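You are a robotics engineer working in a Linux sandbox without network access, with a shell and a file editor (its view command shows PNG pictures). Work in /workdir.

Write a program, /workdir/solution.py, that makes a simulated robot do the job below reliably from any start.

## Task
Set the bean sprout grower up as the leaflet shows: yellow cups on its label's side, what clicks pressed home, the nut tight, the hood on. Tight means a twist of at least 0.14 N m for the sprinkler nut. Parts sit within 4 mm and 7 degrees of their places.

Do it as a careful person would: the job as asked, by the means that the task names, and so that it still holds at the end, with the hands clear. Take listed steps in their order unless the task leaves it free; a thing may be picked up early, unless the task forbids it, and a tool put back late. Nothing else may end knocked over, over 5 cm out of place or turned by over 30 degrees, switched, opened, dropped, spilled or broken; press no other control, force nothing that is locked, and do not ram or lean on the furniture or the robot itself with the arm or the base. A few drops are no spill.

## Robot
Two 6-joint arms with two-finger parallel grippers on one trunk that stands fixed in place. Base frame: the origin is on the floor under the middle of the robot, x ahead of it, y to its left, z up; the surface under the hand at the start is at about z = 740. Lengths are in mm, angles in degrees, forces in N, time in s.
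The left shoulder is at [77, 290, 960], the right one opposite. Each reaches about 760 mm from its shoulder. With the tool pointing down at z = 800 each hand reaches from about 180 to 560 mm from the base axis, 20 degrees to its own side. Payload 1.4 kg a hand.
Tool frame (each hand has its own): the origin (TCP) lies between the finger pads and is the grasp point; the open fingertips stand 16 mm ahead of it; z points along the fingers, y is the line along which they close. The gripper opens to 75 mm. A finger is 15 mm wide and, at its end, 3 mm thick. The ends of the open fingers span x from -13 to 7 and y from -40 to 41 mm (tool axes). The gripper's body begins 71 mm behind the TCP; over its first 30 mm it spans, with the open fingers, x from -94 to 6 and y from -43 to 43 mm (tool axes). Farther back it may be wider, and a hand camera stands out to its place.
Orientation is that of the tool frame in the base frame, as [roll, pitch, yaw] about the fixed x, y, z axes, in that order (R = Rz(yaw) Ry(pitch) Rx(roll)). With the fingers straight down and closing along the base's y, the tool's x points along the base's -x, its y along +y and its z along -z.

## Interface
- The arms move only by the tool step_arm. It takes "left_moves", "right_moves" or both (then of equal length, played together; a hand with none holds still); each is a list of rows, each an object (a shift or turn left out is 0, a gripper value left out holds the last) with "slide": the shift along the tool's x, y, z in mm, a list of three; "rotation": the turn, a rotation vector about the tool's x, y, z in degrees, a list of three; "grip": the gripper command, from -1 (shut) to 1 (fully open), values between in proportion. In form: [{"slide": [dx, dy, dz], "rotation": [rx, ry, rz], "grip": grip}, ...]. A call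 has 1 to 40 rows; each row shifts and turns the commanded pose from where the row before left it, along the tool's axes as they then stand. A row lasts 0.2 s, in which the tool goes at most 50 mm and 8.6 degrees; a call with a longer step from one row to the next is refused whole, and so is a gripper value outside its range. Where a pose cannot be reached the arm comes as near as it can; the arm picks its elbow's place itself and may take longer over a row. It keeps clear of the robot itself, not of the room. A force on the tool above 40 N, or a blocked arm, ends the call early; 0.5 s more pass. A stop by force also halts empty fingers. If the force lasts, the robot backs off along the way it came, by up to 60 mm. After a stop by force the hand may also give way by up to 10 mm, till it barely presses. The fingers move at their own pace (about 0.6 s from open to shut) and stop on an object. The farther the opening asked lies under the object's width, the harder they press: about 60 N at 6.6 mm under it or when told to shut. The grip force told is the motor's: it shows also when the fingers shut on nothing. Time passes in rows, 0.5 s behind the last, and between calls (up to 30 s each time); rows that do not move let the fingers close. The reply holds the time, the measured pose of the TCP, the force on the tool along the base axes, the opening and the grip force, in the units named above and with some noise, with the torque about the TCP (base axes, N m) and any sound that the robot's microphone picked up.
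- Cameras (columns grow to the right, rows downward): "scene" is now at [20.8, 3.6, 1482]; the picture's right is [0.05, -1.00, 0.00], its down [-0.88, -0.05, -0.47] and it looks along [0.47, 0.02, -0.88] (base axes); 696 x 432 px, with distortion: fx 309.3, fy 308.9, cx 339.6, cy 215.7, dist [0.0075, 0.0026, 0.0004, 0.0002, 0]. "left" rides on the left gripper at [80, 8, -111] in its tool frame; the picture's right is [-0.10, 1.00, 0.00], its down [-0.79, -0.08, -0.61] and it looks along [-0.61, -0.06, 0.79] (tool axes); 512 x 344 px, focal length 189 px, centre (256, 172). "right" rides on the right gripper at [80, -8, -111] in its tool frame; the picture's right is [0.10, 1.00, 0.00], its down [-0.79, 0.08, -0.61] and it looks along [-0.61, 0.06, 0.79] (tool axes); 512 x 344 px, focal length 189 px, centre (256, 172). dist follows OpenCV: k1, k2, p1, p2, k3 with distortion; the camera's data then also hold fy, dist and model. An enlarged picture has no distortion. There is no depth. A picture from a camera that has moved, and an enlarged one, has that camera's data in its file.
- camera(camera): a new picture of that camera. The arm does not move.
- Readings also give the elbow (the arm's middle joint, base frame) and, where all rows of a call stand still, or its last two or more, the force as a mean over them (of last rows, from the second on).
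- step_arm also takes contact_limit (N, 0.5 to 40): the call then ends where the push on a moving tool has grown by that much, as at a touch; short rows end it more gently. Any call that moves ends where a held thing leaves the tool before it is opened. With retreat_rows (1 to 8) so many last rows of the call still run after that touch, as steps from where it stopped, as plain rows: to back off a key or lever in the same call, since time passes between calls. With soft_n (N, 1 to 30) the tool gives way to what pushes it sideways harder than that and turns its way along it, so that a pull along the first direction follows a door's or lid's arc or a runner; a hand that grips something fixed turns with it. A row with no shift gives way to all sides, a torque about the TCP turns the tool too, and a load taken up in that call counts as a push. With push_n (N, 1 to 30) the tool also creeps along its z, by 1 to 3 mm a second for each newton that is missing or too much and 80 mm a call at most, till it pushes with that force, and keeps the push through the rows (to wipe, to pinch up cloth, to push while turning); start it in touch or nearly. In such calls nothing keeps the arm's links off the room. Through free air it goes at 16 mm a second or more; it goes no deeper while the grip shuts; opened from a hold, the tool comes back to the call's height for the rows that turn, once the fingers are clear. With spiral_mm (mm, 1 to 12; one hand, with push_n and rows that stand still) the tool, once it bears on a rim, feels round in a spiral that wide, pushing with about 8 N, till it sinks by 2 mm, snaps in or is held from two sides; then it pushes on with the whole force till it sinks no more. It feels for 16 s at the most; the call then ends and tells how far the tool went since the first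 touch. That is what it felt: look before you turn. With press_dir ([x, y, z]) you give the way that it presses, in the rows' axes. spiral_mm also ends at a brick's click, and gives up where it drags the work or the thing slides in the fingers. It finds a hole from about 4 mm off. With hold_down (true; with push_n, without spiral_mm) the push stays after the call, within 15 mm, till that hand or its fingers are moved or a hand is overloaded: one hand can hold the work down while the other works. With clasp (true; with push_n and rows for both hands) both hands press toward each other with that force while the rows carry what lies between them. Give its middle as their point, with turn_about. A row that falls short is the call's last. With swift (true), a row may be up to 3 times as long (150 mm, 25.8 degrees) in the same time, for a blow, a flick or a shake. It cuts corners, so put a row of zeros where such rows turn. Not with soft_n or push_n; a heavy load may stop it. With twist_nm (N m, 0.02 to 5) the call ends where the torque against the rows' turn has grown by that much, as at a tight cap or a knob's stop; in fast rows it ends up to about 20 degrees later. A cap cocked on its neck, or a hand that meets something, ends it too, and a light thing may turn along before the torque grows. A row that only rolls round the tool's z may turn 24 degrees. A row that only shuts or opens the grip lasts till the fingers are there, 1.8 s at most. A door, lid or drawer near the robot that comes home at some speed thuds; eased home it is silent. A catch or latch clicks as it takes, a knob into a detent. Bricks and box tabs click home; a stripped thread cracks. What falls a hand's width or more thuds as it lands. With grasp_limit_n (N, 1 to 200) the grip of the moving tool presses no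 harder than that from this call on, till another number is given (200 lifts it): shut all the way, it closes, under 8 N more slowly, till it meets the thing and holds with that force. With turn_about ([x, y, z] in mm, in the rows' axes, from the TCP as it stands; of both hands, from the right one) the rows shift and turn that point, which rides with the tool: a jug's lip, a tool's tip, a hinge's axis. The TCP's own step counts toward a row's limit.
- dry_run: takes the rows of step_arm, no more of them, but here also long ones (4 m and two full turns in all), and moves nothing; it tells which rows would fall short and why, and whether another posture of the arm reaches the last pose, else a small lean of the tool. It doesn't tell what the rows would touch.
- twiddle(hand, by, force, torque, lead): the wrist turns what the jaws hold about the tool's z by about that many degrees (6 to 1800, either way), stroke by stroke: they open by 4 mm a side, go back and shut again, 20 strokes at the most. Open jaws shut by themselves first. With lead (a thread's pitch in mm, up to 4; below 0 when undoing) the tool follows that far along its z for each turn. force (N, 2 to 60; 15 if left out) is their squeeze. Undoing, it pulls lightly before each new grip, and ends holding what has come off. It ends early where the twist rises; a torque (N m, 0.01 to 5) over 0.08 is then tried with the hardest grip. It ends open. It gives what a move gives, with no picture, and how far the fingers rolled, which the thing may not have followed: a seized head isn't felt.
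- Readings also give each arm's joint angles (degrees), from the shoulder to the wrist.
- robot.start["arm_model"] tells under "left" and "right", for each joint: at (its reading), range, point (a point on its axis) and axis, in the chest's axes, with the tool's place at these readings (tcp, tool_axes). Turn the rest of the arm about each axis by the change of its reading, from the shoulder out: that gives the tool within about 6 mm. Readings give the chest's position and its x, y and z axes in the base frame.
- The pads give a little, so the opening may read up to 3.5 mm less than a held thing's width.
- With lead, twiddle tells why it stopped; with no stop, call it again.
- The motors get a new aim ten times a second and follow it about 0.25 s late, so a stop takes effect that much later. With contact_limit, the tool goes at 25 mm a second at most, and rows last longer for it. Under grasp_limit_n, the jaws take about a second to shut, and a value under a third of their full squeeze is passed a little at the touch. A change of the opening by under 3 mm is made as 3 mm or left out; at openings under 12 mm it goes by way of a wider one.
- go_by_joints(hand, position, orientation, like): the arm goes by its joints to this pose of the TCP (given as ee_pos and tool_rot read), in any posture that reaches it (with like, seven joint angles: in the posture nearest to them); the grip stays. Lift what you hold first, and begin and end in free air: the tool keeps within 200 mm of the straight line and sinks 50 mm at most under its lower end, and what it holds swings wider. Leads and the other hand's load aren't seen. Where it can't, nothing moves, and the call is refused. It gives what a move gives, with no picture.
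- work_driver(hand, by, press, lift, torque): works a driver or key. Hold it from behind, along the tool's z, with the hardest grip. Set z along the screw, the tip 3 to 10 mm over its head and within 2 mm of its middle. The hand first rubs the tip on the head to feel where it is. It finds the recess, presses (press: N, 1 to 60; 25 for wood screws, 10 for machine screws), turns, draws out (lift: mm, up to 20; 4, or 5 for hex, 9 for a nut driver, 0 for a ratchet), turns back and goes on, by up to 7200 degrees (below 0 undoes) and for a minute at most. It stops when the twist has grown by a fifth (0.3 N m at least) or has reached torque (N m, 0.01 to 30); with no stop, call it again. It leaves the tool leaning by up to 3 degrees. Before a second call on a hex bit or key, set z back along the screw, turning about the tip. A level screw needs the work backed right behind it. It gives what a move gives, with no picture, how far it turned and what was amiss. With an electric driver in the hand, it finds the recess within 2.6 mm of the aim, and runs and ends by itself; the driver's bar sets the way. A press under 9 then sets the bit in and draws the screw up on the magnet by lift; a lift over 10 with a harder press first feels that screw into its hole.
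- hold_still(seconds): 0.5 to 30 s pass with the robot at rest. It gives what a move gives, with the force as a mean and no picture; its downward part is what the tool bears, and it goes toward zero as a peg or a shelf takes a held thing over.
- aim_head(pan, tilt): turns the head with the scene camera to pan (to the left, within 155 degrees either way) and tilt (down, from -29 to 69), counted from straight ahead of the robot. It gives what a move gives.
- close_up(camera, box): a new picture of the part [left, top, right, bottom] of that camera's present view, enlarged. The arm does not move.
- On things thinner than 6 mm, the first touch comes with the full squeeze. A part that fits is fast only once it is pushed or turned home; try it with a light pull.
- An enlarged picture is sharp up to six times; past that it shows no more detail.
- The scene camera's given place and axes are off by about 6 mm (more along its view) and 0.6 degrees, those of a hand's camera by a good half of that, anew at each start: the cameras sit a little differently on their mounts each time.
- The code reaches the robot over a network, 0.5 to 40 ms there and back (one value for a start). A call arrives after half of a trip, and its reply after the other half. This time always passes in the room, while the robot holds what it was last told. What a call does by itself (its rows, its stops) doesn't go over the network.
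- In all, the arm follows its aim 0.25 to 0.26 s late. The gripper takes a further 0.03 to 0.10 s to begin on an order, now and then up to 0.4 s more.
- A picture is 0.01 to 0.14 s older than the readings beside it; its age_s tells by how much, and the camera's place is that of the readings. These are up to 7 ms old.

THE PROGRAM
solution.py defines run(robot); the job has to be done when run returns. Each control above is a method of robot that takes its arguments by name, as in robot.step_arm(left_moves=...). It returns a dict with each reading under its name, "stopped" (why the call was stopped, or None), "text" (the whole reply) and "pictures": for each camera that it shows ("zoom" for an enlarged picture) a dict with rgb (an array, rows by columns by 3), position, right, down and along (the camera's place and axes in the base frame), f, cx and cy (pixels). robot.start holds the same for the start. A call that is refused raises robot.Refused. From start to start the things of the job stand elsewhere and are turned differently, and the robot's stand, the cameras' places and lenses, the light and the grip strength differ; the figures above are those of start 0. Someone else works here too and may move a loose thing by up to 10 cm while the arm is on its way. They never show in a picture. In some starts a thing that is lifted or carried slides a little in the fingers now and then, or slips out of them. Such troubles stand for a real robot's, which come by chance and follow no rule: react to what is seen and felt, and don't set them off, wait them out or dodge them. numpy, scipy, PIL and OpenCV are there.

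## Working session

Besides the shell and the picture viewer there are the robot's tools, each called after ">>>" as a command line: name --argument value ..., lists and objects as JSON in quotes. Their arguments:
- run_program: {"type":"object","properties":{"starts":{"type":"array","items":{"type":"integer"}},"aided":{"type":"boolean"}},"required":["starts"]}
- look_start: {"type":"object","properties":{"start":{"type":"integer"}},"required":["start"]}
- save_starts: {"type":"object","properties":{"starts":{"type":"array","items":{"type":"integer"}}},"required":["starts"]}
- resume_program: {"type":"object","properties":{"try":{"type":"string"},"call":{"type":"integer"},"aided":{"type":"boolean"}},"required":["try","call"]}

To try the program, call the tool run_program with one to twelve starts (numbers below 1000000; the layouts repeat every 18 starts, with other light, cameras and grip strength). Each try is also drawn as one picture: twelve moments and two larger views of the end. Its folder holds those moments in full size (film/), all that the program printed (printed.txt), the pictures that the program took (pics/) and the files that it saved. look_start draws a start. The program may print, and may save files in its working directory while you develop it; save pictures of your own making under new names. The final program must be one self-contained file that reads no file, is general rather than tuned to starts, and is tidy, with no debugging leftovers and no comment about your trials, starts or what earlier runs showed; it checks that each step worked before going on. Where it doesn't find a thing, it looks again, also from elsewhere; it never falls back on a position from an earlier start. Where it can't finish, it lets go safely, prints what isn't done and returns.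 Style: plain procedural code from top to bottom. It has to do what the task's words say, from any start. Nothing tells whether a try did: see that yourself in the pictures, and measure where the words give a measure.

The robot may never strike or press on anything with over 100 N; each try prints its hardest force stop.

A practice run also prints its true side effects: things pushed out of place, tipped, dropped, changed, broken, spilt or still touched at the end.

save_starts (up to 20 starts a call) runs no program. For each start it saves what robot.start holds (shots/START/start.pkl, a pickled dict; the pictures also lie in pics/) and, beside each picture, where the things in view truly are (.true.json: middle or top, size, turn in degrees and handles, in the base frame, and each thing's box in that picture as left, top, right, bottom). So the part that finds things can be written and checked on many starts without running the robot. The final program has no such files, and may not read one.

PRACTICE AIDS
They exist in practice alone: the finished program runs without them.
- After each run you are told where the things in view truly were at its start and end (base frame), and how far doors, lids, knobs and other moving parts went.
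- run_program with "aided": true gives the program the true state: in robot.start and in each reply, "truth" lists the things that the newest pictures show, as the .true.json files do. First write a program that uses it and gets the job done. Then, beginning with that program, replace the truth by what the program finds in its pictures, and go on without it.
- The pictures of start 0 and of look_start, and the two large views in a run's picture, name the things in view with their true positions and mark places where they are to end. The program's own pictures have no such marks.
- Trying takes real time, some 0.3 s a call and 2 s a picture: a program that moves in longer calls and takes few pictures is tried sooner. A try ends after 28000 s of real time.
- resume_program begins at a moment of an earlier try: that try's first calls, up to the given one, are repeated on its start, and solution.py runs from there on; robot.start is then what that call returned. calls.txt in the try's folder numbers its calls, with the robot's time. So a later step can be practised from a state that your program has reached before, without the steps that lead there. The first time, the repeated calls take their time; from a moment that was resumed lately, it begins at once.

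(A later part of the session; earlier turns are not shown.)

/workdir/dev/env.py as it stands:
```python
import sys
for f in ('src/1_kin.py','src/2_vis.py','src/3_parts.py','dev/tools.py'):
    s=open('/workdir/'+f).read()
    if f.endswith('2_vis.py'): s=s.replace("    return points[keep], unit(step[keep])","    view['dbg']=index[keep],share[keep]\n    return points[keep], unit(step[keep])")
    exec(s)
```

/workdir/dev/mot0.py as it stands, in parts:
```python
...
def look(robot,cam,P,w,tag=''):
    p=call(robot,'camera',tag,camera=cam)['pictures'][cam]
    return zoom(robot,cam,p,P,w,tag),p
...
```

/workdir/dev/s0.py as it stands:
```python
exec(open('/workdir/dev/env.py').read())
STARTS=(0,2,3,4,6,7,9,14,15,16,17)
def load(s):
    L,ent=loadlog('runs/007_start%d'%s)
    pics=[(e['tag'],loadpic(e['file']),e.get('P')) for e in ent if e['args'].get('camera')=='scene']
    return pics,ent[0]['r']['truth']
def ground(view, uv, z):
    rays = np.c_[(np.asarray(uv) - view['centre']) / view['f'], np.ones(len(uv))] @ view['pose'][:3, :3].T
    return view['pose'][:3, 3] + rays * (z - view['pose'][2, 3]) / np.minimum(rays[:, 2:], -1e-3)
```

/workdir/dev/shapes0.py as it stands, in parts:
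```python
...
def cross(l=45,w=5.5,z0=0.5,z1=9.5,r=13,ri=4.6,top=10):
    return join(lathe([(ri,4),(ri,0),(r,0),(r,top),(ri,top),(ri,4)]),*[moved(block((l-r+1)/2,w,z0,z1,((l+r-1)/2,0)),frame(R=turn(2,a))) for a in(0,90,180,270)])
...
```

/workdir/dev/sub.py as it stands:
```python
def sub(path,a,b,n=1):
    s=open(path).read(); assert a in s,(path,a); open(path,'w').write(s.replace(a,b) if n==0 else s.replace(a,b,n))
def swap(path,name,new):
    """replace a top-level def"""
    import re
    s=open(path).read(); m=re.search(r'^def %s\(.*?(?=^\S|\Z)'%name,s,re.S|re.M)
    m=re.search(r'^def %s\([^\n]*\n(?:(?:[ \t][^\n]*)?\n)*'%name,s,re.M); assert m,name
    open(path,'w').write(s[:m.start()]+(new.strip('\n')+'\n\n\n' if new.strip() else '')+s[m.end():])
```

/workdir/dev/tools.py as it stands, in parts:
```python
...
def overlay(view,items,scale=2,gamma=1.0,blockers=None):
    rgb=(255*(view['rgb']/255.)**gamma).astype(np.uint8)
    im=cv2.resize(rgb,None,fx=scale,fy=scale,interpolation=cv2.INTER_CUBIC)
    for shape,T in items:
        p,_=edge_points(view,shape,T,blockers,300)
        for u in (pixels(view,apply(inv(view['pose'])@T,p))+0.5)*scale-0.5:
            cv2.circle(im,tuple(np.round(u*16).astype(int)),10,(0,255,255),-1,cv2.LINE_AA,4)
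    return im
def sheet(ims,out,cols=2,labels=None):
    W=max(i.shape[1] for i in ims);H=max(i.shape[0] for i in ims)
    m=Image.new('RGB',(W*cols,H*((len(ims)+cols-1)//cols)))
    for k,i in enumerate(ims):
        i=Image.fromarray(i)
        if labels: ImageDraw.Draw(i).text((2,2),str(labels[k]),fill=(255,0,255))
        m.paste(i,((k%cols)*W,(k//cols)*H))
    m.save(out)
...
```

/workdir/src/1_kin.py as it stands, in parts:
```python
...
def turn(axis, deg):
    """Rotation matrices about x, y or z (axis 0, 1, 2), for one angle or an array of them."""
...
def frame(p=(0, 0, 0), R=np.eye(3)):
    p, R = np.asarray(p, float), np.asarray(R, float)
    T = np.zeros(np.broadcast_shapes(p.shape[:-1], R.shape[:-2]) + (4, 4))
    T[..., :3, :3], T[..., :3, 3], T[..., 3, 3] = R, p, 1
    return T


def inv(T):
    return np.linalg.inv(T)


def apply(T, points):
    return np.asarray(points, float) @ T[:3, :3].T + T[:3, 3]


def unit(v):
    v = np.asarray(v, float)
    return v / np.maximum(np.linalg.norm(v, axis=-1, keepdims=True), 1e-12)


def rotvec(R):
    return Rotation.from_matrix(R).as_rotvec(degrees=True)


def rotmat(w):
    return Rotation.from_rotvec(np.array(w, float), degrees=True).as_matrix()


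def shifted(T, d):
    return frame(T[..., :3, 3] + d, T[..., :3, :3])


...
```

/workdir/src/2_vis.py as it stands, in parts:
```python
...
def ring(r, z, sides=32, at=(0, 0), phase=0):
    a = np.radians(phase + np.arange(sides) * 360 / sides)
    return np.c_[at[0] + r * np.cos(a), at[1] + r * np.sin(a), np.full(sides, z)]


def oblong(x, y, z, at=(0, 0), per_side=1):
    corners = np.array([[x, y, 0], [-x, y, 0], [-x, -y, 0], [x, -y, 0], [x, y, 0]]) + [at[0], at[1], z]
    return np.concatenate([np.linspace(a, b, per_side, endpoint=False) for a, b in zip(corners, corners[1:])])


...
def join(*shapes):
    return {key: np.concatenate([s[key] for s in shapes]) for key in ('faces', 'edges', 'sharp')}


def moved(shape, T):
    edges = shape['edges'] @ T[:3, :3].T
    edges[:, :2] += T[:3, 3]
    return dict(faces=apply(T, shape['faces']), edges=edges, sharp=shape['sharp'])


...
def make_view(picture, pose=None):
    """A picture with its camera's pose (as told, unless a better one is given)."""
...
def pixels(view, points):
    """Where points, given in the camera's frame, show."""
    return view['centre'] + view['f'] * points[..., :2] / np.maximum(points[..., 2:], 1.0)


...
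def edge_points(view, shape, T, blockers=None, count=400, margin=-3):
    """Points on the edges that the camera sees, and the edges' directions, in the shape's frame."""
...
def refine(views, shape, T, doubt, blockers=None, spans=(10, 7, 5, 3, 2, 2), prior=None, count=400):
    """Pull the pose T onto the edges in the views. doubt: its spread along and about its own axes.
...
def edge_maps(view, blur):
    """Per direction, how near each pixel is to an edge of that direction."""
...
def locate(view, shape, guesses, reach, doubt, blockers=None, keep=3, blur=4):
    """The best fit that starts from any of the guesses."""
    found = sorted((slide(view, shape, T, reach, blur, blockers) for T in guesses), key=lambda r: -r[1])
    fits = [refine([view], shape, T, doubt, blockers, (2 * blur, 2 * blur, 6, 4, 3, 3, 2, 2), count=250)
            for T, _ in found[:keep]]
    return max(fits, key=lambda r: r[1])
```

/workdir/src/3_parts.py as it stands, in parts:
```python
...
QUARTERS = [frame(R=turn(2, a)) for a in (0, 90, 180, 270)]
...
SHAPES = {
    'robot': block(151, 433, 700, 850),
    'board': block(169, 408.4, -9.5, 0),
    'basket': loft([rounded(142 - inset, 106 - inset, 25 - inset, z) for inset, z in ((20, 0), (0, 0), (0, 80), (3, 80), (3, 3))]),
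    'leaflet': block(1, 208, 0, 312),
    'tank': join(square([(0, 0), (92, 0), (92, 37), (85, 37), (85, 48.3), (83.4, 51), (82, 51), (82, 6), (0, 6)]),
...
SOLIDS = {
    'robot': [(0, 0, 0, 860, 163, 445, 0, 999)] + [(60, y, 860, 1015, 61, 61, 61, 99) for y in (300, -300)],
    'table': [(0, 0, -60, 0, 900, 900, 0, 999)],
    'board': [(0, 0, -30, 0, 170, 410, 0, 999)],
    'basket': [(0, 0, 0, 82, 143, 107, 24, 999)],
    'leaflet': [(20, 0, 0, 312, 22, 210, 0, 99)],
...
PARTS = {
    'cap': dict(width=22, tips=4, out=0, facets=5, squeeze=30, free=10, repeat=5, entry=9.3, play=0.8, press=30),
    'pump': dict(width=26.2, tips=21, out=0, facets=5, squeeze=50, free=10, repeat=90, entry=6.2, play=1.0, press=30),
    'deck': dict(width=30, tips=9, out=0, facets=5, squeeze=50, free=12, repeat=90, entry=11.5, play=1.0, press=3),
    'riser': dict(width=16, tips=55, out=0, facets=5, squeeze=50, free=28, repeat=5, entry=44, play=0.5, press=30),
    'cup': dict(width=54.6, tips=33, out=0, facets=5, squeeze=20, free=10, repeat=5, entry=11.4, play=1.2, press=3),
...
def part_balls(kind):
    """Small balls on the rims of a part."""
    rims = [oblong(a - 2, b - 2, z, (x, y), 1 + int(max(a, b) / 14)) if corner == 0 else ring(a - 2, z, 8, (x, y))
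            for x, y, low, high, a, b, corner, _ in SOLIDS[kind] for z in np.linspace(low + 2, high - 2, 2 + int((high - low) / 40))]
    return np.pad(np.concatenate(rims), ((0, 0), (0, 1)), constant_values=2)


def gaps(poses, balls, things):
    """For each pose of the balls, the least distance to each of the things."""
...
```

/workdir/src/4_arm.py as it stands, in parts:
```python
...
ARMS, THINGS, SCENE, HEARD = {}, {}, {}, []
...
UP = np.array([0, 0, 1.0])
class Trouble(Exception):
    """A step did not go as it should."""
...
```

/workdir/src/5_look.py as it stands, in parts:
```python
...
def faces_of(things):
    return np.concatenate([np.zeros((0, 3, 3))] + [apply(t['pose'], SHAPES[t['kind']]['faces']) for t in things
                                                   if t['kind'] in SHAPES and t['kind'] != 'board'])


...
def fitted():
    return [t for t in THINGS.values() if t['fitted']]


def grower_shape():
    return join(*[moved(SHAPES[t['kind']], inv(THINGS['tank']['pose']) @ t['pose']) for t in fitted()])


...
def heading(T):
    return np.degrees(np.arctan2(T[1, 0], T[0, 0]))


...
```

```bash
cd /workdir && cat > src/6_survey.py <<'EOF'

# ---------------------------------------------------------------- finding the things

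TABLE, BOARD = 740.0, 749.0
# hue, saturation and brightness (the grey board's is 1), each from and to
COLOURS = {'yellow': (32, 58, 0.42, 1, 0.35, 9), 'green': (75, 145, 0.3, 1, 0.15, 9), 'blue': (200, 240, 0.33, 1, 0.2, 9),
           'red': (-18, 9, 0.42, 1, 0.3, 9), 'orange': (14, 32, 0.5, 1, 0.7, 9), 'white': (10, 72, 0.05, 0.28, 0.8, 9),
           'black': (-60, 300, 0, 0.3, 0, 0.5), 'brown': (0, 40, 0.15, 1, 0.15, 9), 'ground': (-60, 300, 0, 0.25, 0.5, 9)}
# name: colour, number, and about the area that it shows (square mm)
KIT = {'tank': ('brown', 1, 36000), 'hood': ('brown', 1, 40000), 'deck': ('white', 1, 15000), 'green cup': ('green', 2, 3600),
       'yellow cup': ('yellow', 2, 3400), 'cross': ('blue', 1, 2000), 'riser': ('blue', 1, 950), 'weight': ('white', 4, 1400),
       'pump': ('black', 1, 2100), 'nut': ('orange', 1, 750), 'cap': ('red', 1, 520)}


def add(name, pose):
    kind = name.split()[-1]
    key = next(key for key in (name + "'" * n for n in range(99)) if key not in THINGS)
    THINGS[key] = dict(name=name, kind=kind, pose=pose, solids=SOLIDS[kind], fitted=False, checked=False)
    return THINGS[key]


def named(name):
    return [t for t in THINGS.values() if t['name'] == name]


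def forget(thing):
    del THINGS[next(key for key, t in THINGS.items() if t is thing)]


def half_height(kind):
    return max(solid[3] for solid in SOLIDS[kind]) / 2


def centre(thing):
    return apply(thing['pose'], [0, 0, half_height(thing['kind'])])


def tilt(T):
    return np.degrees(np.arccos(np.clip(T[..., 2, 2], -1, 1)))


def levelled(T, z):
    return frame([T[0, 3], T[1, 3], z], turn(2, heading(T)))


def lattice(xs, ys, zs):
    return np.stack(np.meshgrid(xs, ys, zs, indexing='ij'), -1).reshape(-1, 3).astype(float)


def sample(view, image, points):
    """The image's values where the points show, and which of them are in the picture."""
    seen = apply(inv(view['pose']), points)
    uv = pixels(view, seen).round().astype(int)
    inside = np.clip(uv, 0, view['size'] - 1)
    return image[inside[..., 1], inside[..., 0]], (uv == inside).all(-1) & (seen[..., 2] > 20)


def in_sight(eye, points, things):
    """Which points have a free line to the eye."""
    along = points[:, None] + np.arange(8, 330, 9)[:, None] * unit(eye - points)[:, None]
    free = gaps(frame(along.reshape(-1, 3)), np.zeros((1, 4)), things).min(1, initial=9) > 0
    return free.reshape(len(points), -1).all(1)


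def grey_of(view):
    """The colour that the board has in a wide view."""
    tones, inside = sample(view, view['tone'], apply(THINGS['board']['pose'], lattice(range(-160, 161, 10), range(-400, 401, 10), 0)))
    tones = tones[inside] if inside.sum() > 50 else view['tone'].reshape(-1, 3)
    hues = tones / tones.sum(1, keepdims=True)
    return np.median(tones[np.argsort(np.abs(hues - 1 / 3).sum(1) + (tones.mean(1) < 70))[:len(tones) // 2]], 0)


def painted(view, colour):
    hsv = cv2.cvtColor(np.float32((view['tone'] - 14) / (view['grey'] - 14)), cv2.COLOR_RGB2HSV)
    hsv[..., 0] = (hsv[..., 0] + 60) % 360 - 60
    return ((hsv >= COLOURS[colour][::2]) & (hsv <= COLOURS[colour][1::2])).all(2).astype(np.uint8)


def silhouette(view, faces):
    seen, mask = apply(inv(view['pose']), faces).reshape(-1, 3), np.zeros(view['size'][::-1], np.uint8)
    if seen[:, 2].min() > 10:
        cv2.fillConvexPoly(mask, cv2.convexHull(pixels(view, seen).round().astype(np.int32)), 1)
    return cv2.dilate(mask, np.ones((5, 5), np.uint8)) > 0


def find_board(view):
    """Find the grey board by its border on the greener table, and set the scene camera level on it."""
    spots, greenness = lattice(range(280, 660, 6), range(-260, 261, 6), BOARD), np.log(view['tone']) @ [-0.5, 1, -0.5]
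    options = []
    for R in turn(2, np.arange(-15, 16, 3)):
        inner, outer = (sample(view, greenness, spots[:, None] + oblong(170 + d, 410 + d, 0, per_side=24) @ R.T)[0] for d in (-9, 9))
        step = np.clip(outer - inner, -0.1, 0.1).mean(1)
        options.append((step.max(), frame(spots[step.argmax()], R)))
    T = max(options, key=lambda option: option[0])[1]
    halves = [scene_view(apply(T, oblong(200, 340, 0, (20, y))), 0) for y in (280, -280)]
    T, score, _ = refine(halves, SHAPES['board'], T, [20, 20, 8, 1, 1, 2], None, (10, 10, 8, 6, 4, 3, 2, 2), count=600)
    show('board', halves[0], [(SHAPES['board'], T)], None, score, T[:3, 3], rotvec(T[:3, :3]))  #D
    if score < 0.15:
        raise Trouble('the board is not seen')
    eye = view['pose'][:3, 3]
    fix = frame(eye, rotmat(np.degrees(np.cross(T[:3, 2], UP)))) @ frame(-eye)
    fix = shifted(fix, (BOARD - (fix @ T)[2, 3]) * UP)
    add('board', levelled(fix @ T, BOARD))
    for each in [view] + halves:
        SCENE['pose'] = each['pose'] = fix @ each['pose']
        each['grey'] = grey_of(view)
    return halves


def sweep(view, kind, height, turns, count=3):
    """The likeliest poses of a large thing that stands on a level, by its edges."""
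    spots, scores, C = lattice(range(230, 860, 8), range(-700, 701, 8), height), [], inv(view['pose'])
    for R in turns:
        points, directions = edge_points(view, SHAPES[kind], frame([500, 0, height], R), count=70, margin=999)
        seen = np.float32(apply(C, spots))[:, None] + np.float32(points @ R.T @ C[:3, :3].T)
        along = np.float32(directions @ R.T @ C[:3, :3].T)
        tangent = along[:, :2] * seen[..., 2:] - seen[..., :2] * along[:, 2:]
        way = np.round(np.arctan2(tangent[..., 0], -tangent[..., 1]) * 12 / np.pi).astype(int) % 12
        at = np.clip(pixels(view, seen) + 1.5, 0, view['size'] + 1).astype(int)
        scores.append(edge_maps(view, 3)[way, at[..., 1], at[..., 0]].mean(1))
    best, which = np.max(scores, 0), np.argmax(scores, 0)
    for _ in range(count):
        k = best.argmax()
        yield frame(spots[k], turns[which[k]])
        best[np.linalg.norm(spots - spots[k], axis=1) < 40] = -9


def patches(view, name, covered=False):
    """Where patches of a part's colour lie that may be that part, each with a rank (low is likely)."""
    colour, _, area = KIT[name]
    mask, known, around = painted(view, colour) & ~np.asarray(covered), False, painted(view, 'ground')
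    for thing in THINGS.values():
        if thing['kind'] in SHAPES and thing['kind'] != 'board':
            hull = silhouette(view, faces_of([thing]))
            known = known | hull
            if thing['name'] not in KIT or KIT[thing['name']][0] == colour:
                mask[hull] = 0
    _, _, boxes, middles = cv2.connectedComponentsWithStats(cv2.morphologyEx(mask, cv2.MORPH_OPEN, np.ones((2, 2))))
    found, eye = [], view['pose'][:3, 3]
    for (left, top, wide, high, size), (u, v) in zip(boxes[1:], middles[1:]):
        ray = view['pose'][:3, :3] @ np.r_[([u, v] - view['centre']) / view['f'], 1]
        depth = (BOARD + 0.9 * half_height(name.split()[-1]) - eye[2]) / min(ray[2], -0.05)
        point, share, pad = eye + depth * ray, size * (depth / view['f']) ** 2 / area, int(25 * view['f'] / depth)
        if 0.04 < share < 4 and 140 < point[0] < 900 and abs(point[1]) < 850:
            ground = around[max(top - pad, 0):top + high + pad, max(left - pad, 0):left + wide + pad].mean()
            found.append((abs(np.log(share)) + known[int(v), int(u)] + 8 * max(0.3 - ground, 0), point))
    return found


def resting(kind, T, eye):
    """Slide a pose along the line of sight to the farthest place in view where the part lies on something."""
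    middle, things = apply(T, [0, 0, half_height(kind)]), [t for t in THINGS.values() if t['kind'] not in ('robot', 'hood')]
    shifts = np.arange(-220, 90, 0.7)[:, None] * unit(middle - eye)
    supports = [t for t in things if t['fitted'] or t['kind'] in ('table', 'board', 'deck')]
    free = gaps(shifted(T, shifts), part_balls(kind), supports).min(1) > -0.3
    shifts = shifts[:-1][free[:-1] & ~free[1:] & (middle[2] + shifts[:-1, 2] > TABLE)]
    shown = shifts[in_sight(eye, middle + shifts + 6 * UP, supports)] if len(shifts) else shifts
    return shifted(T, shown[-1] if len(shown) else shifts[-1] if len(shifts) else 0)


def identify(view, name, middle, reach, blockers, yaws=None):
    """Fit a part near a point, upright or else lying any way. Gives its pose and how sure that is."""
    kind = name.split()[-1]
    shape, down = moved(SHAPES[kind], frame([0, 0, -half_height(kind)])), frame([0, 0, -half_height(kind)])
    facets, colour = 90 if PARTS.get(kind, dict(repeat=90))['repeat'] == 90 else 36 if kind == 'nut' else 1, painted(view, KIT[name][0])
    tumbled = Rotation.random(110 if facets == 1 else 260, random_state=0).as_matrix()
    leaning = rotmat(np.random.default_rng(0).normal(size=(60, 3)) * [16, 16, 0]) @ turn(2, 37 * np.arange(60))
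    best = None, 0
    for turns, slant, enough in ((turn(2, np.arange(0, facets, 9) if yaws is None else yaws), 0.3, 0.75), (leaning, 8, 0.6), (tumbled, 12, 0)):
        T, score, _ = locate(view, shape, frame(middle, turns), reach, [10, 10, 10, slant, slant, 6], blockers, 2 + len(turns) // 25)
        score *= min(sample(view, colour, apply(T, shape['faces'].mean(1)))[0].mean() / 0.3, 1)
        if score > best[1] + 0.04:
            best = T @ down, score
        if best[1] > enough or (yaws is not None and best[1] > 0.4):
            break
    if best[1] < 0.3:
        return None, 0
    T = best[0]
    if tilt(T) < 6:
        T = levelled(T @ inv(down), (T @ inv(down))[2, 3]) @ down
    rest = resting(kind, T, view['pose'][:3, 3])
    show(kind, view, [(SHAPES[kind], rest)], blockers, best[1], rest[:3, 3], 'tilt %.0f' % tilt(T), 'depth %.1f' % (T[2, 3] - rest[2, 3]))  #D
    return T if kind == 'cross' and T[2, 3] > rest[2, 3] + 3 else rest, best[1]


def look_for(name, candidates, look):
    """Enlarge the places that candidates() ranks, until all parts of this name are found or no place is left."""
    tried, found, radius = [], [], 8 + np.sqrt(KIT[name][2])
    while len(named(name)) < KIT[name][1]:
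        points = [p for _, p in sorted(candidates(), key=lambda c: c[0]) if all(np.linalg.norm(p - q) > 10 for q in tried)]
        if points and len(tried) < 5 + 2 * KIT[name][1]:
            tried.append(points[0])
            view, blockers = look(points[0][None], 18 + radius)
            found.append(identify(view, name, points[0], 8 + 0.4 * radius, blockers))
            if found[-1][1] < 0.55:
                continue
        T, score = found.pop(max(range(len(found)), key=lambda k: found[k][1])) if found else (None, 0)
        if score < 0.4:
            return
        if all(np.linalg.norm(T[:3, 3] - t['pose'][:3, 3]) > 15 for t in THINGS.values() if t['name'] in KIT and not t['fitted']):
            add(name, T)


def scene_look(points, margin):
    view = scene_view(points, margin)
    view['grey'] = SCENE['lens']['grey']
    return view, faces_of(THINGS.values())


def find_tank(view):
    """Find the tank and carry along what is in it. Its white spigot tells on which side the label is."""
    old = THINGS.get('tank')
    shape = grower_shape() if old else SHAPES['tank']
    for guess in ([old['pose']] if old else []) + list(sweep(view, 'tank', BOARD, turn(2, np.arange(0, 90, 6)), 4)):
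        near, blockers = scene_view(apply(guess, oblong(92, 92, 40)), 45), faces_of(t for t in THINGS.values() if not t['fitted'])
        if old:
            guess = guess @ frame(R=turn(2, 90 * round((heading(old['pose']) - heading(guess)) / 90)))
        T, score, _ = locate(near, shape, [guess], 16, [8, 8, 1, 0.1, 0.1, 3], blockers)
        show('tank', near, [(shape, T)], blockers, score, T[:3, 3], heading(T))  #D
        if score > 0.4:
            break
    else:
        raise Trouble('the tank is not seen')
    if old:
        shift = levelled(T, BOARD) @ inv(old['pose'])
        for thing in fitted():
            thing['pose'] = shift @ thing['pose']
    else:
        spigots = [sample(near, near['tone'], apply(T @ Q, ring(2, 16, 8, (0, -48))))[0].mean() for Q in QUARTERS]
        add('tank', levelled(T @ QUARTERS[np.argmax(spigots)], BOARD))['fitted'] = True
    SCENE['tank'] = THINGS['tank']['pose']


def missing():
    return [name for name, (_, number, _) in KIT.items() if len(named(name)) < number]


def survey():
    """Find with the scene camera all that it can see."""
    view = SCENE['lens'] = make_view(SCENE['robot'].camera(camera='scene')['pictures']['scene'])
    SCENE['pose'], before = view['pose'], [t for t in THINGS.values() if t['name'] in KIT and not t['fitted']]
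    kept = [t for t in before if not in_sight(view['pose'][:3, 3], centre(t)[None], [o for o in THINGS.values() if o is not t])[0]]
    for thing in before + named('board') + named('basket') + named('leaflet'):
        forget(thing)
    halves = find_board(view)
    for kind, turns in (('basket', turn(2, np.arange(0, 180, 6))), ('leaflet', turn(2, np.arange(-30, 31, 3)) @ turn(1, 29.5))):
        fits = [refine([view], SHAPES[kind], T, [8, 8, 2, 0.3, 0.3, 2], None, (5, 4, 3, 2)) for T in sweep(view, kind, TABLE, turns)]
        add(kind, max(fits, key=lambda found: found[1])[0])
        show(kind, view, [(SHAPES[kind], THINGS[kind]['pose'])], None, max(f[1] for f in fits))  #D
    find_tank(view)
    for name in set(missing()) & {'hood', 'deck'}:
        for guess in sweep(view, name, BOARD, turn(2, np.arange(0, 90, 6))):
            middle = apply(guess, [0, 0, half_height(name)])
            near, blockers = scene_look(middle[None], 150)
            T, score = identify(near, name, middle, 16, blockers, [heading(guess)])
            if score > 0.4:
                add(name, T)
                break
    for name in missing():
        look_for(name, lambda: [patch for half in halves for patch in patches(half, name)], scene_look)
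    for thing in before:
        same = [t for t in named(thing['name']) if np.linalg.norm(centre(t) - centre(thing)) < 12 and not t['fitted']]
        if same and thing['checked']:
            same[0].update(thing)
        elif not same and any(thing is t for t in kept) and thing['name'] in missing():
            add(thing['name'], None).update(thing)
    for name, stand in (('riser', 'holder'), ('cross', 'peg')):
        for thing in named(name):
            if stand not in THINGS and not thing['fitted'] and tilt(thing['pose']) < 6:
                add(stand, thing['pose'])
EOF
cat > dev/s6.py <<'EOF'
exec(open('/workdir/dev/s0.py').read())
import time
exec(open('src/4_arm.py').read()); exec(open('src/5_look.py').read()); exec(open('src/6_survey.py').read())
LOG=[];IMS=[]
def show(tag,view,items,blockers,score,*more):
    LOG.append(tag)
    if VERB: print('      ',tag,'%.2f'%score,*more)
    if VERB: IMS.append((overlay(view,items,1,0.8,blockers),'%s %.2f'%(tag,score)))
def note(*a): print(*a)
def scene_view(points,margin):
    best=None; LOG.append('pic')
    for t,p,_ in PICS:
        v=make_view(p,SCENE['pose']) if False else dict(f=p['f'],centre=np.array([p['cx'],p['cy']]),size=np.array(p['rgb'].shape[1::-1]))
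        seen=apply(inv(SCENE['pose']),points); uv=pixels(v,seen); pad=0.55*margin*v['f']/seen[:,2:]
        if margin==0: ok=t=='tile'; key=-np.abs(uv.mean(0)-v['size']/2).sum()
        else: ok=(uv-pad>0).all() and (uv+pad<v['size']).all(); key=v['f']-0.3*np.abs(uv.mean(0)-v['size']/2).sum()
        if ok and (best is None or key>best[0]): best=key,p
    return make_view(best[1] if best else PICS[0][1],SCENE['pose'])
class R:
    def camera(self,camera): return dict(pictures=dict(scene=PICS[0][1]))
K = {'cup deck': 'deck', 'soybean cup': 'yellow cup', 'mung bean cup': 'green cup', 'bean weight': 'weight', 'sprinkler cross': 'cross','smoked hood': 'hood', 'drain cap': 'cap', 'water pump': 'pump', 'riser pipe': 'riser', 'sprinkler nut': 'nut'}
VERB='v' in sys.argv
for s in [int(a) for a in sys.argv[1:] if a!='v'] or STARTS:
    PICS,truth=load(s); THINGS.clear(); SCENE.clear(); SCENE['robot']=R(); LOG.clear(); t0=time.time()
    add('robot',frame()); add('table',frame([500,0,TABLE]))
    survey()
    B=[t for t in truth if t['name']=='riser pipe'][0]['centre']; B=np.array([B[0]-30,B[1]-362,749]); F=frame(B)@inv(THINGS['board']['pose'])
    out=[]
    for t in truth:
        if t['name'] in K and named(K[t['name']]):
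            c=min(named(K[t['name']]),key=lambda o:np.linalg.norm(centre(o)-t['centre'])); e=apply(F,centre(c))-t['centre']
            if np.abs(e).max()>3.5 or abs(tilt(c['pose'])-t['tilt'])>5: out.append('%s %s tilt %.0f/%.0f'%(c['name'],e.round(0),tilt(c['pose']),t['tilt']))
    print(s,'board off',(THINGS['board']['pose'][:3,3]-B).round(1),'%.2f'%heading(THINGS['board']['pose']),'tank',((F@THINGS['tank']['pose'])[:3,3]-B).round(1),'%.1f'%heading(F@THINGS['tank']['pose']),'missing',missing(),'pics',LOG.count('pic'),'%.0fs'%(time.time()-t0),'\n    ',out,flush=True)
if VERB: sheet([cv2.resize(i,None,fx=.5,fy=.5,interpolation=cv2.INTER_AREA) for i,_ in IMS],'/tmp/a.png',4,[l for _,l in IMS])
EOF
python3 dev/s6.py 7 v
```

```text
       board 0.64 [411.18 -48.05 748.24] [0.46 0.36 0.23]
       basket 0.66
       leaflet 0.80
       tank 0.68 [477.46 -52.19 745.92] 0.2537215889287723
       hood 0.90 [ 477.67 -274.09  748.75] tilt 0 depth 1.5
       deck 0.73 [475.08 172.85 749.23] tilt 0 depth -1.9
       cup 0.76 [ 302.6  -302.91  748.83] tilt 0 depth -6.2
       cup 0.78 [326.25 432.69 739.88] tilt 0 depth -8.1
       cup 0.79 [ 302.24 -212.7   748.83] tilt 0 depth -6.5
       cup 0.84 [291.26 240.38 748.93] tilt 0 depth -7.7
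       cross 0.82 [ 305.99 -412.77  748.87] tilt 0 depth 4.5
       riser 0.65 [444.34 309.52 749.21] tilt 0 depth -4.6
       weight 0.87 [240.43 119.78 747.96] tilt 20 depth -5.5
       weight 0.71 [332.26  17.71 749.71] tilt 0 depth -3.4
       weight 0.90 [245.65  -2.7  749.42] tilt 25 depth -4.9
       weight 0.65 [ 274.03 -126.7   749.86] tilt 0 depth -7.4
       pump 0.72 [444.87 426.41 739.87] tilt 0 depth -5.0
       nut 0.83 [ 509.58 -466.77  747.84] tilt 37 depth -0.1
       cap 0.46 [ 567.34 -415.38  748.74] tilt 0 depth -0.1
7 board off [-4.2 -3.9  0. ] 0.23 tank [61.6  1.5  0. ] 0.0 missing [] pics 18 18s 
     ['cross [ 2. -1. -4.] tilt 0/0']
```

View /tmp/a.png

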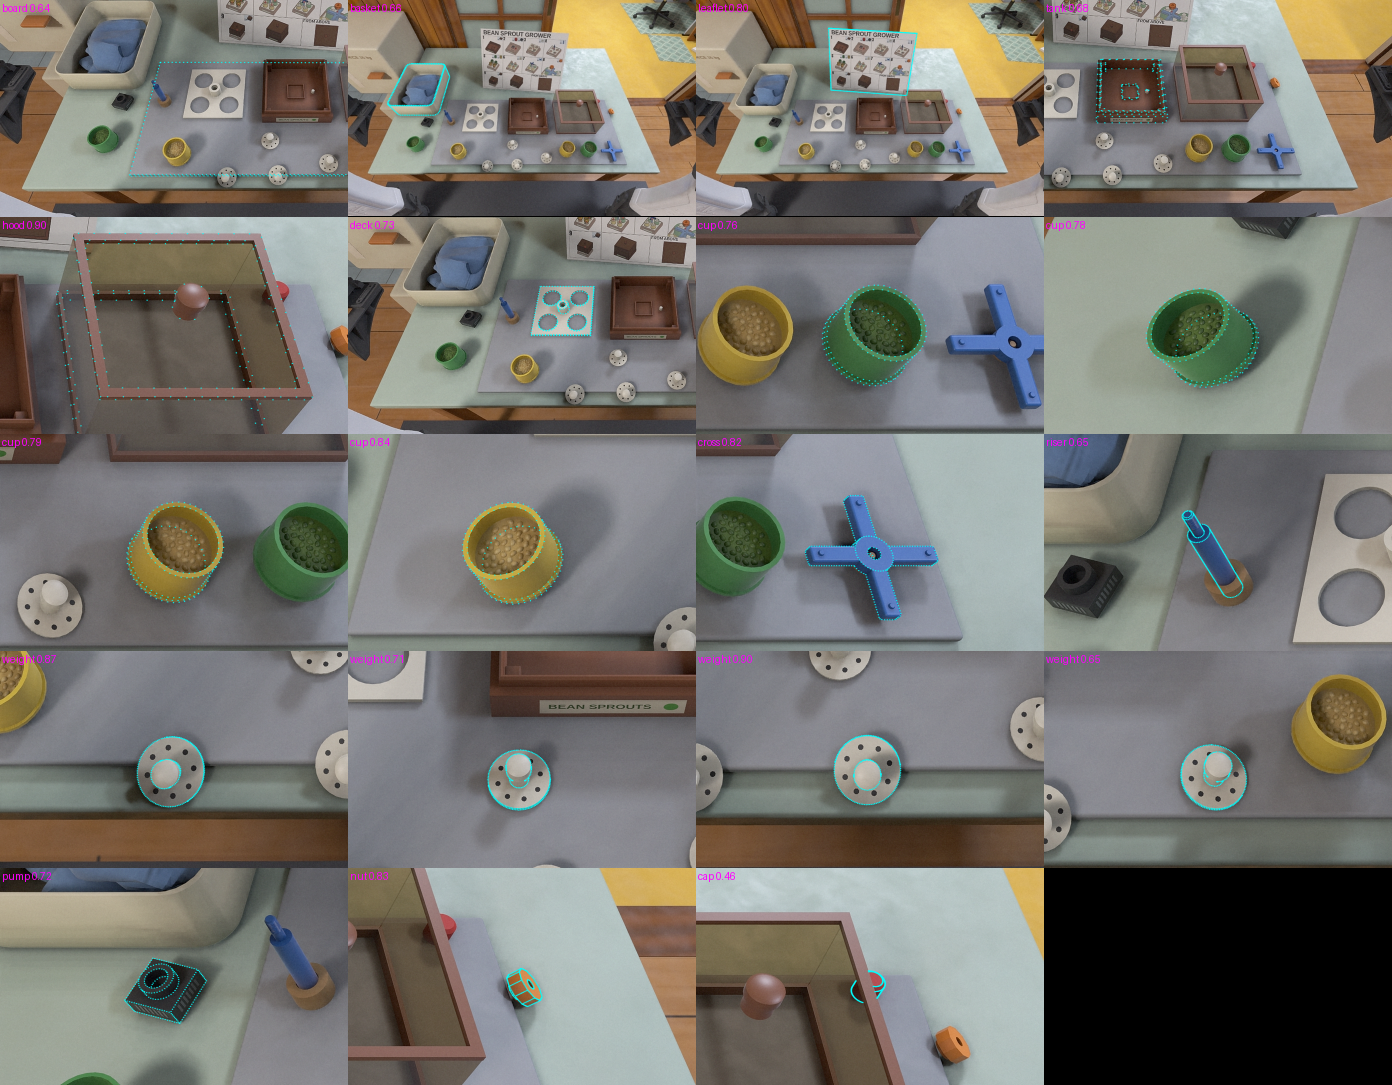

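```bash
cd /workdir && (python3 dev/s6.py 0 2 3 4 6 > /tmp/o1 2>&1 & python3 dev/s6.py 9 14 15 16 17 > /tmp/o2 2>&1; wait; cat /tmp/o1 /tmp/o2)
```

```text
0 board off [-6.3  0.3  0. ] -0.02 tank [59.6 -0.4  0. ] 0.1 missing [] pics 21 23s 
     ['cross [ 4. -3. -8.] tilt 0/0']
2 board off [ 0.1 -8.1  0. ] -0.47 tank [59.8  1.3  0. ] 0.0 missing [] pics 21 18s 
     ['cap [ 3. -1.  0.] tilt 10/90']
3 board off [-1.5  0.4  0. ] 0.15 tank [60.9  1.3  0. ] -0.0 missing [] pics 22 21s 
     ['cross [ 2. -1. -4.] tilt 0/0', 'riser [4. 5. 1.] tilt 7/0']
4 board off [14.7 -6.6  0. ] -0.34 tank [56.6  4.2  0. ] -0.3 missing [] pics 27 27s 
     ['yellow cup [-1.  6.  0.] tilt 0/0', 'weight [-0.  4.  1.] tilt 0/0', 'green cup [-1.  7.  1.] tilt 0/0', 'weight [-1.  4.  2.] tilt 0/0', 'weight [-1.  5.  2.] tilt 0/0', 'cross [ 2.  5. -8.] tilt 0/0', 'hood [-2.  6.  1.] tilt 0/0', 'cap [-0.  6. -0.] tilt 0/0', 'riser [1. 4. 0.] tilt 12/0', 'nut [0. 5. 1.] tilt 0/0']
6 board off [3.7 5.2 0. ] 0.35 tank [60.  -0.3  0. ] -0.0 missing [] pics 18 12s 
     ['cross [ 5. -3. -8.] tilt 0/0']
9 board off [ 0.  -2.4  0. ] 0.19 tank [59.3  1.2  0. ] -0.1 missing [] pics 19 15s 
     ['cross [ 2. -2. -4.] tilt 0/0', 'cap [-1.  3.  3.] tilt 48/90', 'nut [-1.  3.  4.] tilt 16/16']
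14 board off [ 0.6 -0.7  0. ] -0.02 tank [59.8  1.6  0. ] -0.1 missing [] pics 19 15s 
     ['riser [4. 4. 1.] tilt 9/0']
15 board off [ 0.4 -6.9  0. ] -0.18 tank [59.1  1.5  0. ] 0.0 missing [] pics 19 16s 
     ['cap [ 3. -2. -0.] tilt 0/180', 'nut [  31. 1219.    3.] tilt 53/37']
16 board off [ 1.8 -2.8  0. ] 0.32 tank [58.   0.2  0. ] -0.2 missing [] pics 20 15s 
     ['cross [ 4. -2. -8.] tilt 0/0', 'riser [6. 3. 1.] tilt 9/0']
17 board off [-12.1 -18.4   0. ] -1.08 tank [59.9  1.4  0. ] -0.2 missing [] pics 18 14s 
     ['weight [  43. -141.    1.] tilt 0/0', 'cross [ 3. -0. -5.] tilt 0/0', 'riser [6. 6. 1.] tilt 9/0']
```

```bash
cd /workdir && sed -i 's/^if VERB: sheet.*/if VERB: IMS=[x for x in IMS if x[1].split()[0] in os.environ.get("K",x[1]).split()]; sheet([i[97:337,178:518] for i,_ in IMS],"\/tmp\/a.png",4,[l for _,l in IMS])/' dev/s6.py && K="cap nut weight" python3 dev/s6.py 2 9 15 17 v | grep -E "cap|nut|weight|board"
```

```text
       board 0.65 [366.16  39.84 752.49] [-0.17  0.3  -0.47]
       weight 0.42 [ 162.85 -558.36  762.83] tilt 91 depth 9.2
       weight 0.69 [ 205.93 -120.38  750.28] tilt 0 depth -4.2
       weight 0.71 [206.41  32.94 749.73] tilt 0 depth -4.3
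       weight 0.70 [254.87 -31.58 750.03] tilt 0 depth -4.9
       weight 0.60 [195.34 103.62 748.76] tilt 19 depth -4.9
       nut 0.82 [ 445.15 -311.01  748.86] tilt 0 depth 1.5
       cap 0.65 [ 375.21 -444.22  741.41] tilt 10 depth 3.2
2 board off [ 0.1 -8.1  0. ] -0.47 tank [59.8  1.3  0. ] 0.0 missing [] pics 21 17s 
     ['cap [ 3. -1.  0.] tilt 10/90']
       board 0.66 [365.61 -99.55 749.27] [0.22 0.34 0.19]
       weight 0.65 [305.72  65.84 749.92] tilt 0 depth -4.7
       weight 0.68 [ 255.57 -177.31  750.2 ] tilt 0 depth -4.1
       weight 0.71 [288.05 -16.07 750.17] tilt 0 depth -4.8
       weight 0.69 [ 255.31 -100.25  749.86] tilt 0 depth -4.2
       nut 0.85 [ 385.94 -517.83  746.69] tilt 16 depth -1.2
       cap 0.61 [ 460.53 -529.56  747.3 ] tilt 48 depth -2.2
9 board off [ 0.  -2.4  0. ] 0.19 tank [59.3  1.2  0. ] -0.1 missing [] pics 19 15s 
     ['cross [ 2. -2. -4.] tilt 0/0', 'cap [-1.  3.  3.] tilt 48/90', 'nut [-1.  3.  4.] tilt 16/16']
       board 0.74 [470.11 -51.6  750.17] [ 0.41  0.02 -0.18]
       weight 0.67 [356.42  22.85 749.86] tilt 0 depth -3.4
       weight 0.67 [386.94 -56.33 750.32] tilt 0 depth -3.9
       weight 0.66 [329.59 132.03 750.27] tilt 0 depth -4.6
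       weight 0.53 [820.26 656.33 740.81] tilt 0 depth 4.8
       weight 0.91 [297.32 -55.71 747.96] tilt 21 depth -4.8
       nut 0.58 [577.63 741.79 749.79] tilt 53 depth 0.3
       cap 0.77 [ 504.46 -512.7   739.81] tilt 0 depth 4.9
15 board off [ 0.4 -6.9  0. ] -0.18 tank [59.1  1.5  0. ] 0.0 missing [] pics 19 15s 
     ['cap [ 3. -2. -0.] tilt 0/180', 'nut [  31. 1219.    3.] tilt 53/37']
       board 0.73 [455.53  32.29 744.57] [ 0.05  0.19 -1.08]
       weight 0.69 [358.2  -48.72 750.12] tilt 0 depth -5.3
       weight 0.55 [ 159.4  -306.64  762.72] tilt 96 depth -3.4
       weight 0.69 [291.8  -11.37 750.17] tilt 0 depth -4.1
       weight 0.67 [345.19 113.52 749.83] tilt 0 depth -4.6
       nut 0.84 [ 571.05 -386.26  746.98] tilt 32 depth -0.7
       cap 0.87 [ 564.85 -332.09  748.94] tilt 0 depth -1.2
17 board off [-12.1 -18.4   0. ] -1.08 tank [59.9  1.4  0. ] -0.2 missing [] pics 18 13s 
     ['weight [  43. -141.    1.] tilt 0/0', 'cross [ 3. -0. -5.] tilt 0/0', 'riser [6. 6. 1.] tilt 9/0']
```

View /tmp/a.png

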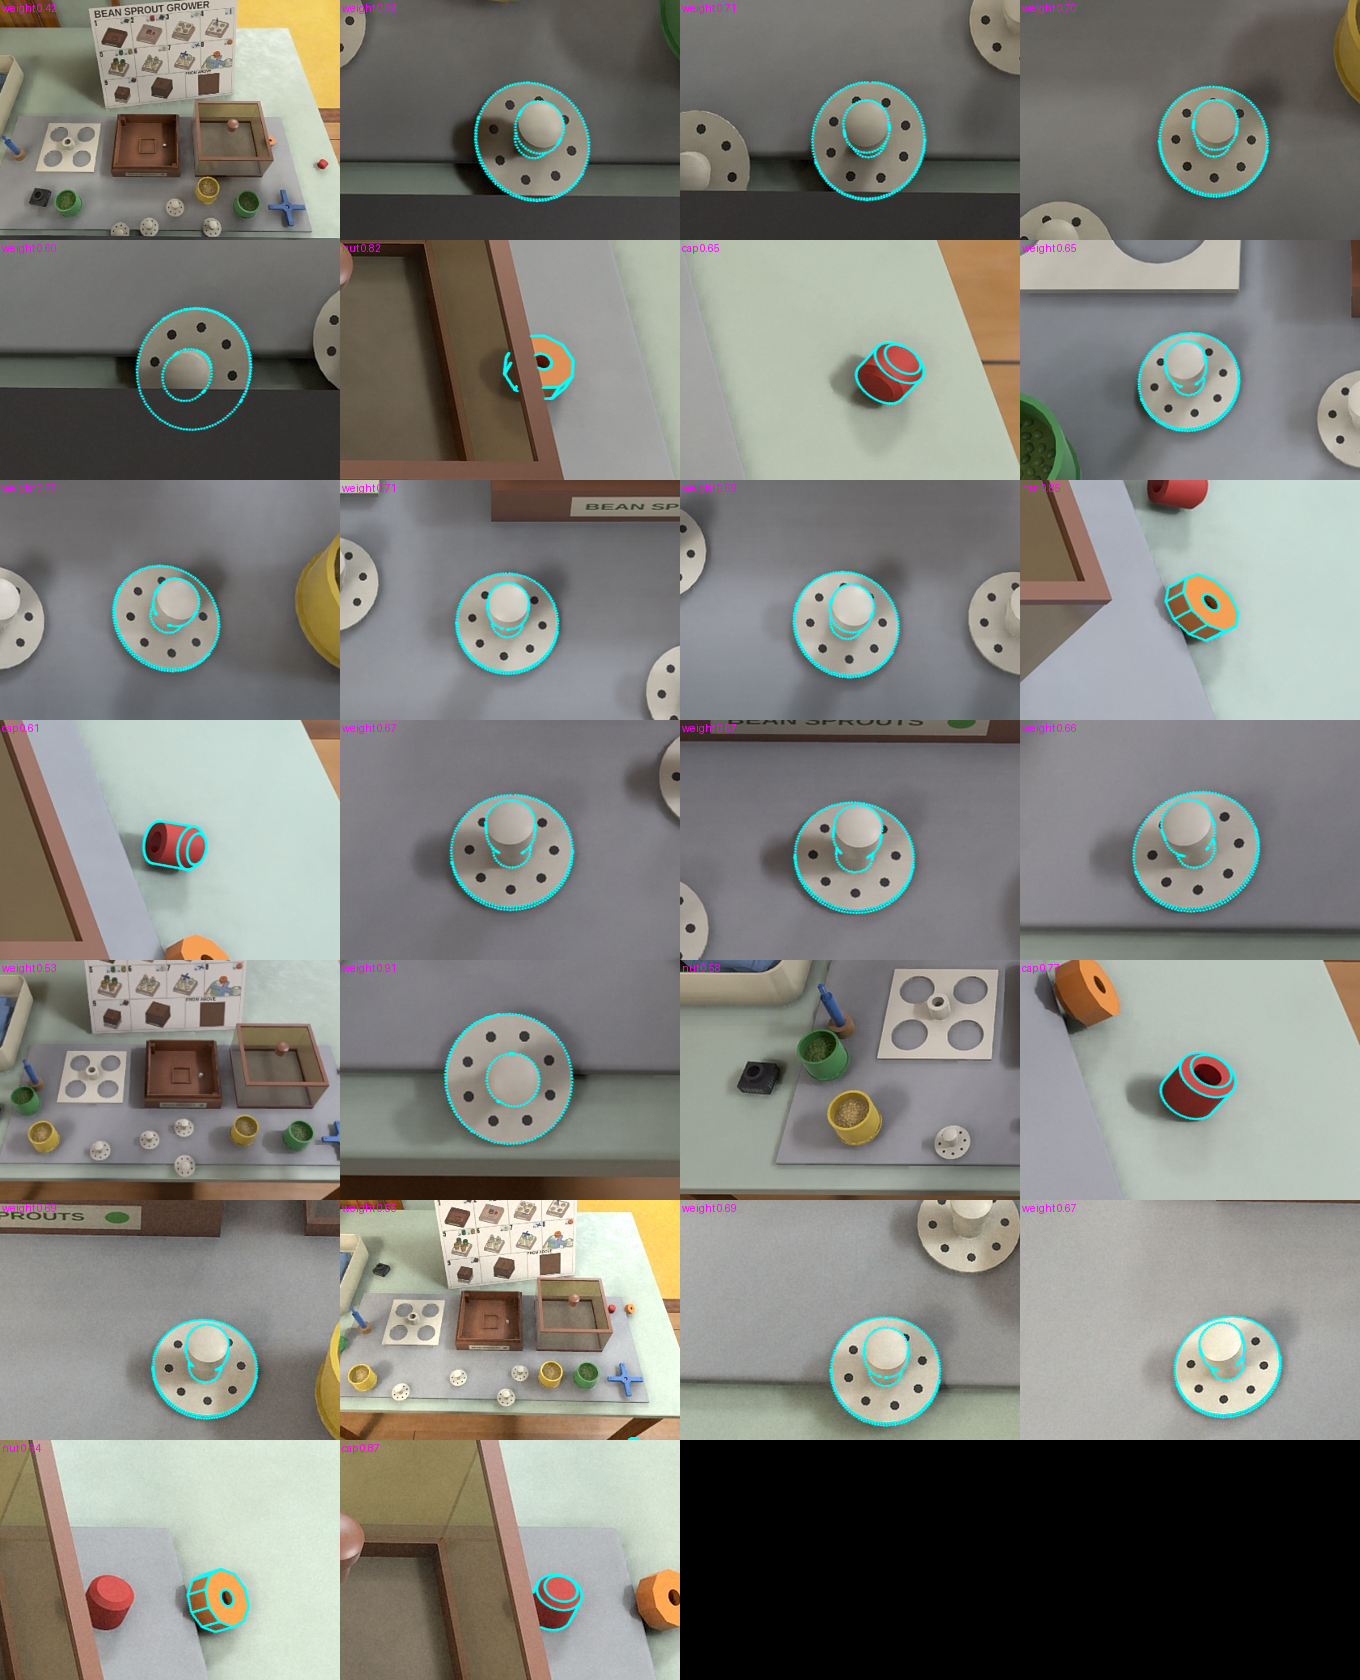

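```bash
cd /workdir && cat > /tmp/e.py <<'EOF'
exec(open('/workdir/dev/sub.py').read())
swap('src/6_survey.py','identify','''
def identify(view, name, middle, reach, blockers, yaws=None):
    """Fit a part near a point, upright or else lying any way. Gives its pose and how sure that is."""
    kind, colour, best = name.split()[-1], painted(view, KIT[name][0]), (None, 0)
    down = frame([0, 0, -half_height(kind)])
    shape, repeat = moved(SHAPES[kind], down), 36 if kind == 'nut' else PARTS[kind]['repeat']
    standing = join(shape, moved(SHAPES['holder'], down)) if kind == 'riser' else shape
    upright = turn(2, np.arange(0, repeat, 9) if yaws is None else yaws)
    leaning = rotmat(np.random.default_rng(0).normal(size=(50, 3)) * [16, 16, 0]) @ turn(2, 37 * np.arange(50))
    tumbled = Rotation.random(260 if repeat == 90 else 130, random_state=0).as_matrix()
    enough = 0.5 if kind in ('hood', 'deck', 'riser') else 0.9 if kind == 'cap' else 0.75
    for form, turns, slant in ((standing, upright, 0.3), (shape, leaning, 8), (shape, tumbled, 12)):
        T, score, _ = locate(view, form, frame(middle, turns), reach, [25, 25, 25, slant, slant, 6], blockers, 2 + len(turns) // 12)
        score *= min(sample(view, colour, apply(T, shape['faces'].mean(1)))[0].mean() / 0.3, 1)
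        if score > best[1] + 0.03:
            best = T, score
        if best[1] > enough:
            break
    T, score = best
    if score < 0.3:
        return None, 0
    T = (levelled(T, T[2, 3]) if tilt(T) < 6 else T) @ down
    rest = resting(kind, T, view['pose'][:3, 3])
    show(kind, view, [(SHAPES[kind], rest)], blockers, score, rest[:3, 3], 'tilt %.0f' % tilt(T), 'depth %.1f' % (T[2, 3] - rest[2, 3]))  #D
    return T if kind == 'cross' and T[2, 3] > rest[2, 3] + 3 else rest, score
''')
sub('dev/s6.py',"    return make_view(best[1] if best else PICS[0][1],SCENE['pose'])","""    p=best[1] if best else PICS[0][1]
    if margin and margin<90 and len(points)==1 and p['f']<1000: p=dict(p,rgb=p['rgb']*0)
    return make_view(p,SCENE['pose'])""")
EOF
python3 /tmp/e.py; (python3 dev/s6.py 0 2 3 4 6 7 > /tmp/o1 2>&1 & python3 dev/s6.py 9 14 15 16 17 > /tmp/o2 2>&1; wait; cat /tmp/o1 /tmp/o2)
```

```text
0 board off [-6.3  0.3  0. ] -0.02 tank [59.6 -0.4  0. ] 0.1 missing [] pics 21 29s 
     ['weight [ 1. -1.  1.] tilt 133/0', 'weight [ 0. -0.  2.] tilt 147/0', 'weight [1. 0. 2.] tilt 138/0', 'cross [ 4. -3. -8.] tilt 0/0']
2 board off [ 0.1 -8.1  0. ] -0.47 tank [59.8  1.3  0. ] 0.0 missing [] pics 21 21s 
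     ['weight [ 3. -1.  1.] tilt 160/20', 'weight [-0.  2.  2.] tilt 149/0', 'weight [-0.  2.  2.] tilt 154/0', 'weight [-8.  2.  1.] tilt 179/0']
3 board off [-1.5  0.4  0. ] 0.15 tank [60.9  1.3  0. ] -0.0 missing [] pics 22 23s 
     ['weight [-6. -4.  1.] tilt 179/0', 'weight [-8. -1.  1.] tilt 180/0', 'weight [0. 2. 2.] tilt 146/0', 'cross [ 1. -1. -4.] tilt 0/0']
4 board off [14.7 -6.6  0. ] -0.34 tank [56.6  4.2  0. ] -0.3 missing [] pics 18 19s 
     ['weight [-3. -2.  2.] tilt 148/0', 'yellow cup [-1.  6.  0.] tilt 0/0', 'weight [-8. -3.  1.] tilt 180/0', 'green cup [-1.  7.  0.] tilt 0/0', 'weight [-0.  5.  1.] tilt 138/0', 'weight [-1.  6.  2.] tilt 140/0', 'cross [ 2.  5. -8.] tilt 0/0', 'hood [-2.  6.  1.] tilt 0/0', 'cap [-0.  6. -0.] tilt 0/0', 'nut [0. 5. 0.] tilt 0/0']
6 board off [3.7 5.2 0. ] 0.35 tank [60.  -0.3  0. ] -0.0 missing [] pics 18 15s 
     ['weight [ 2. -0.  0.] tilt 122/0', 'weight [-12.  -3.   1.] tilt 179/0', 'cross [ 5. -3. -8.] tilt 0/0']
7 board off [-4.2 -3.9  0. ] 0.23 tank [61.6  1.5  0. ] 0.0 missing [] pics 18 17s 
     ['weight [0. 2. 1.] tilt 141/0']
9 board off [ 0.  -2.4  0. ] 0.19 tank [59.3  1.2  0. ] -0.1 missing [] pics 19 19s 
     ['weight [0. 2. 2.] tilt 138/0', 'weight [0. 2. 2.] tilt 142/0', 'weight [-8.  5.  1.] tilt 179/0', 'weight [1. 2. 2.] tilt 138/0']
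14 board off [ 0.6 -0.7  0. ] -0.02 tank [59.8  1.6  0. ] -0.1 missing [] pics 19 19s 
     ['weight [1. 2. 1.] tilt 131/0', 'weight [-11.   0.   0.] tilt 180/0', 'weight [0. 2. 2.] tilt 143/0', 'weight [1. 2. 2.] tilt 139/0']
15 board off [ 0.4 -6.9  0. ] -0.18 tank [59.1  1.5  0. ] 0.0 missing [] pics 20 22s 
     ['weight [1. 2. 1.] tilt 132/0', 'weight [1. 2. 1.] tilt 132/0']
16 board off [ 1.8 -2.8  0. ] 0.32 tank [58.   0.2  0. ] -0.2 missing [] pics 20 19s 
     ['weight [ 2. -8.  1.] tilt 157/23', 'weight [-11.  -6.   1.] tilt 179/0', 'weight [-11.   1.   1.] tilt 179/0', 'cross [ 4. -2. -8.] tilt 0/0']
17 board off [-12.1 -18.4   0. ] -1.08 tank [59.9  1.4  0. ] -0.2 missing [] pics 20 20s 
     ['weight [1. 2. 0.] tilt 126/0', 'weight [-11.  -3.   1.] tilt 180/0', 'weight [-8.  2.  0.] tilt 179/0', 'weight [1. 2. 1.] tilt 131/0', 'cross [ 3. -0. -4.] tilt 0/0']
```

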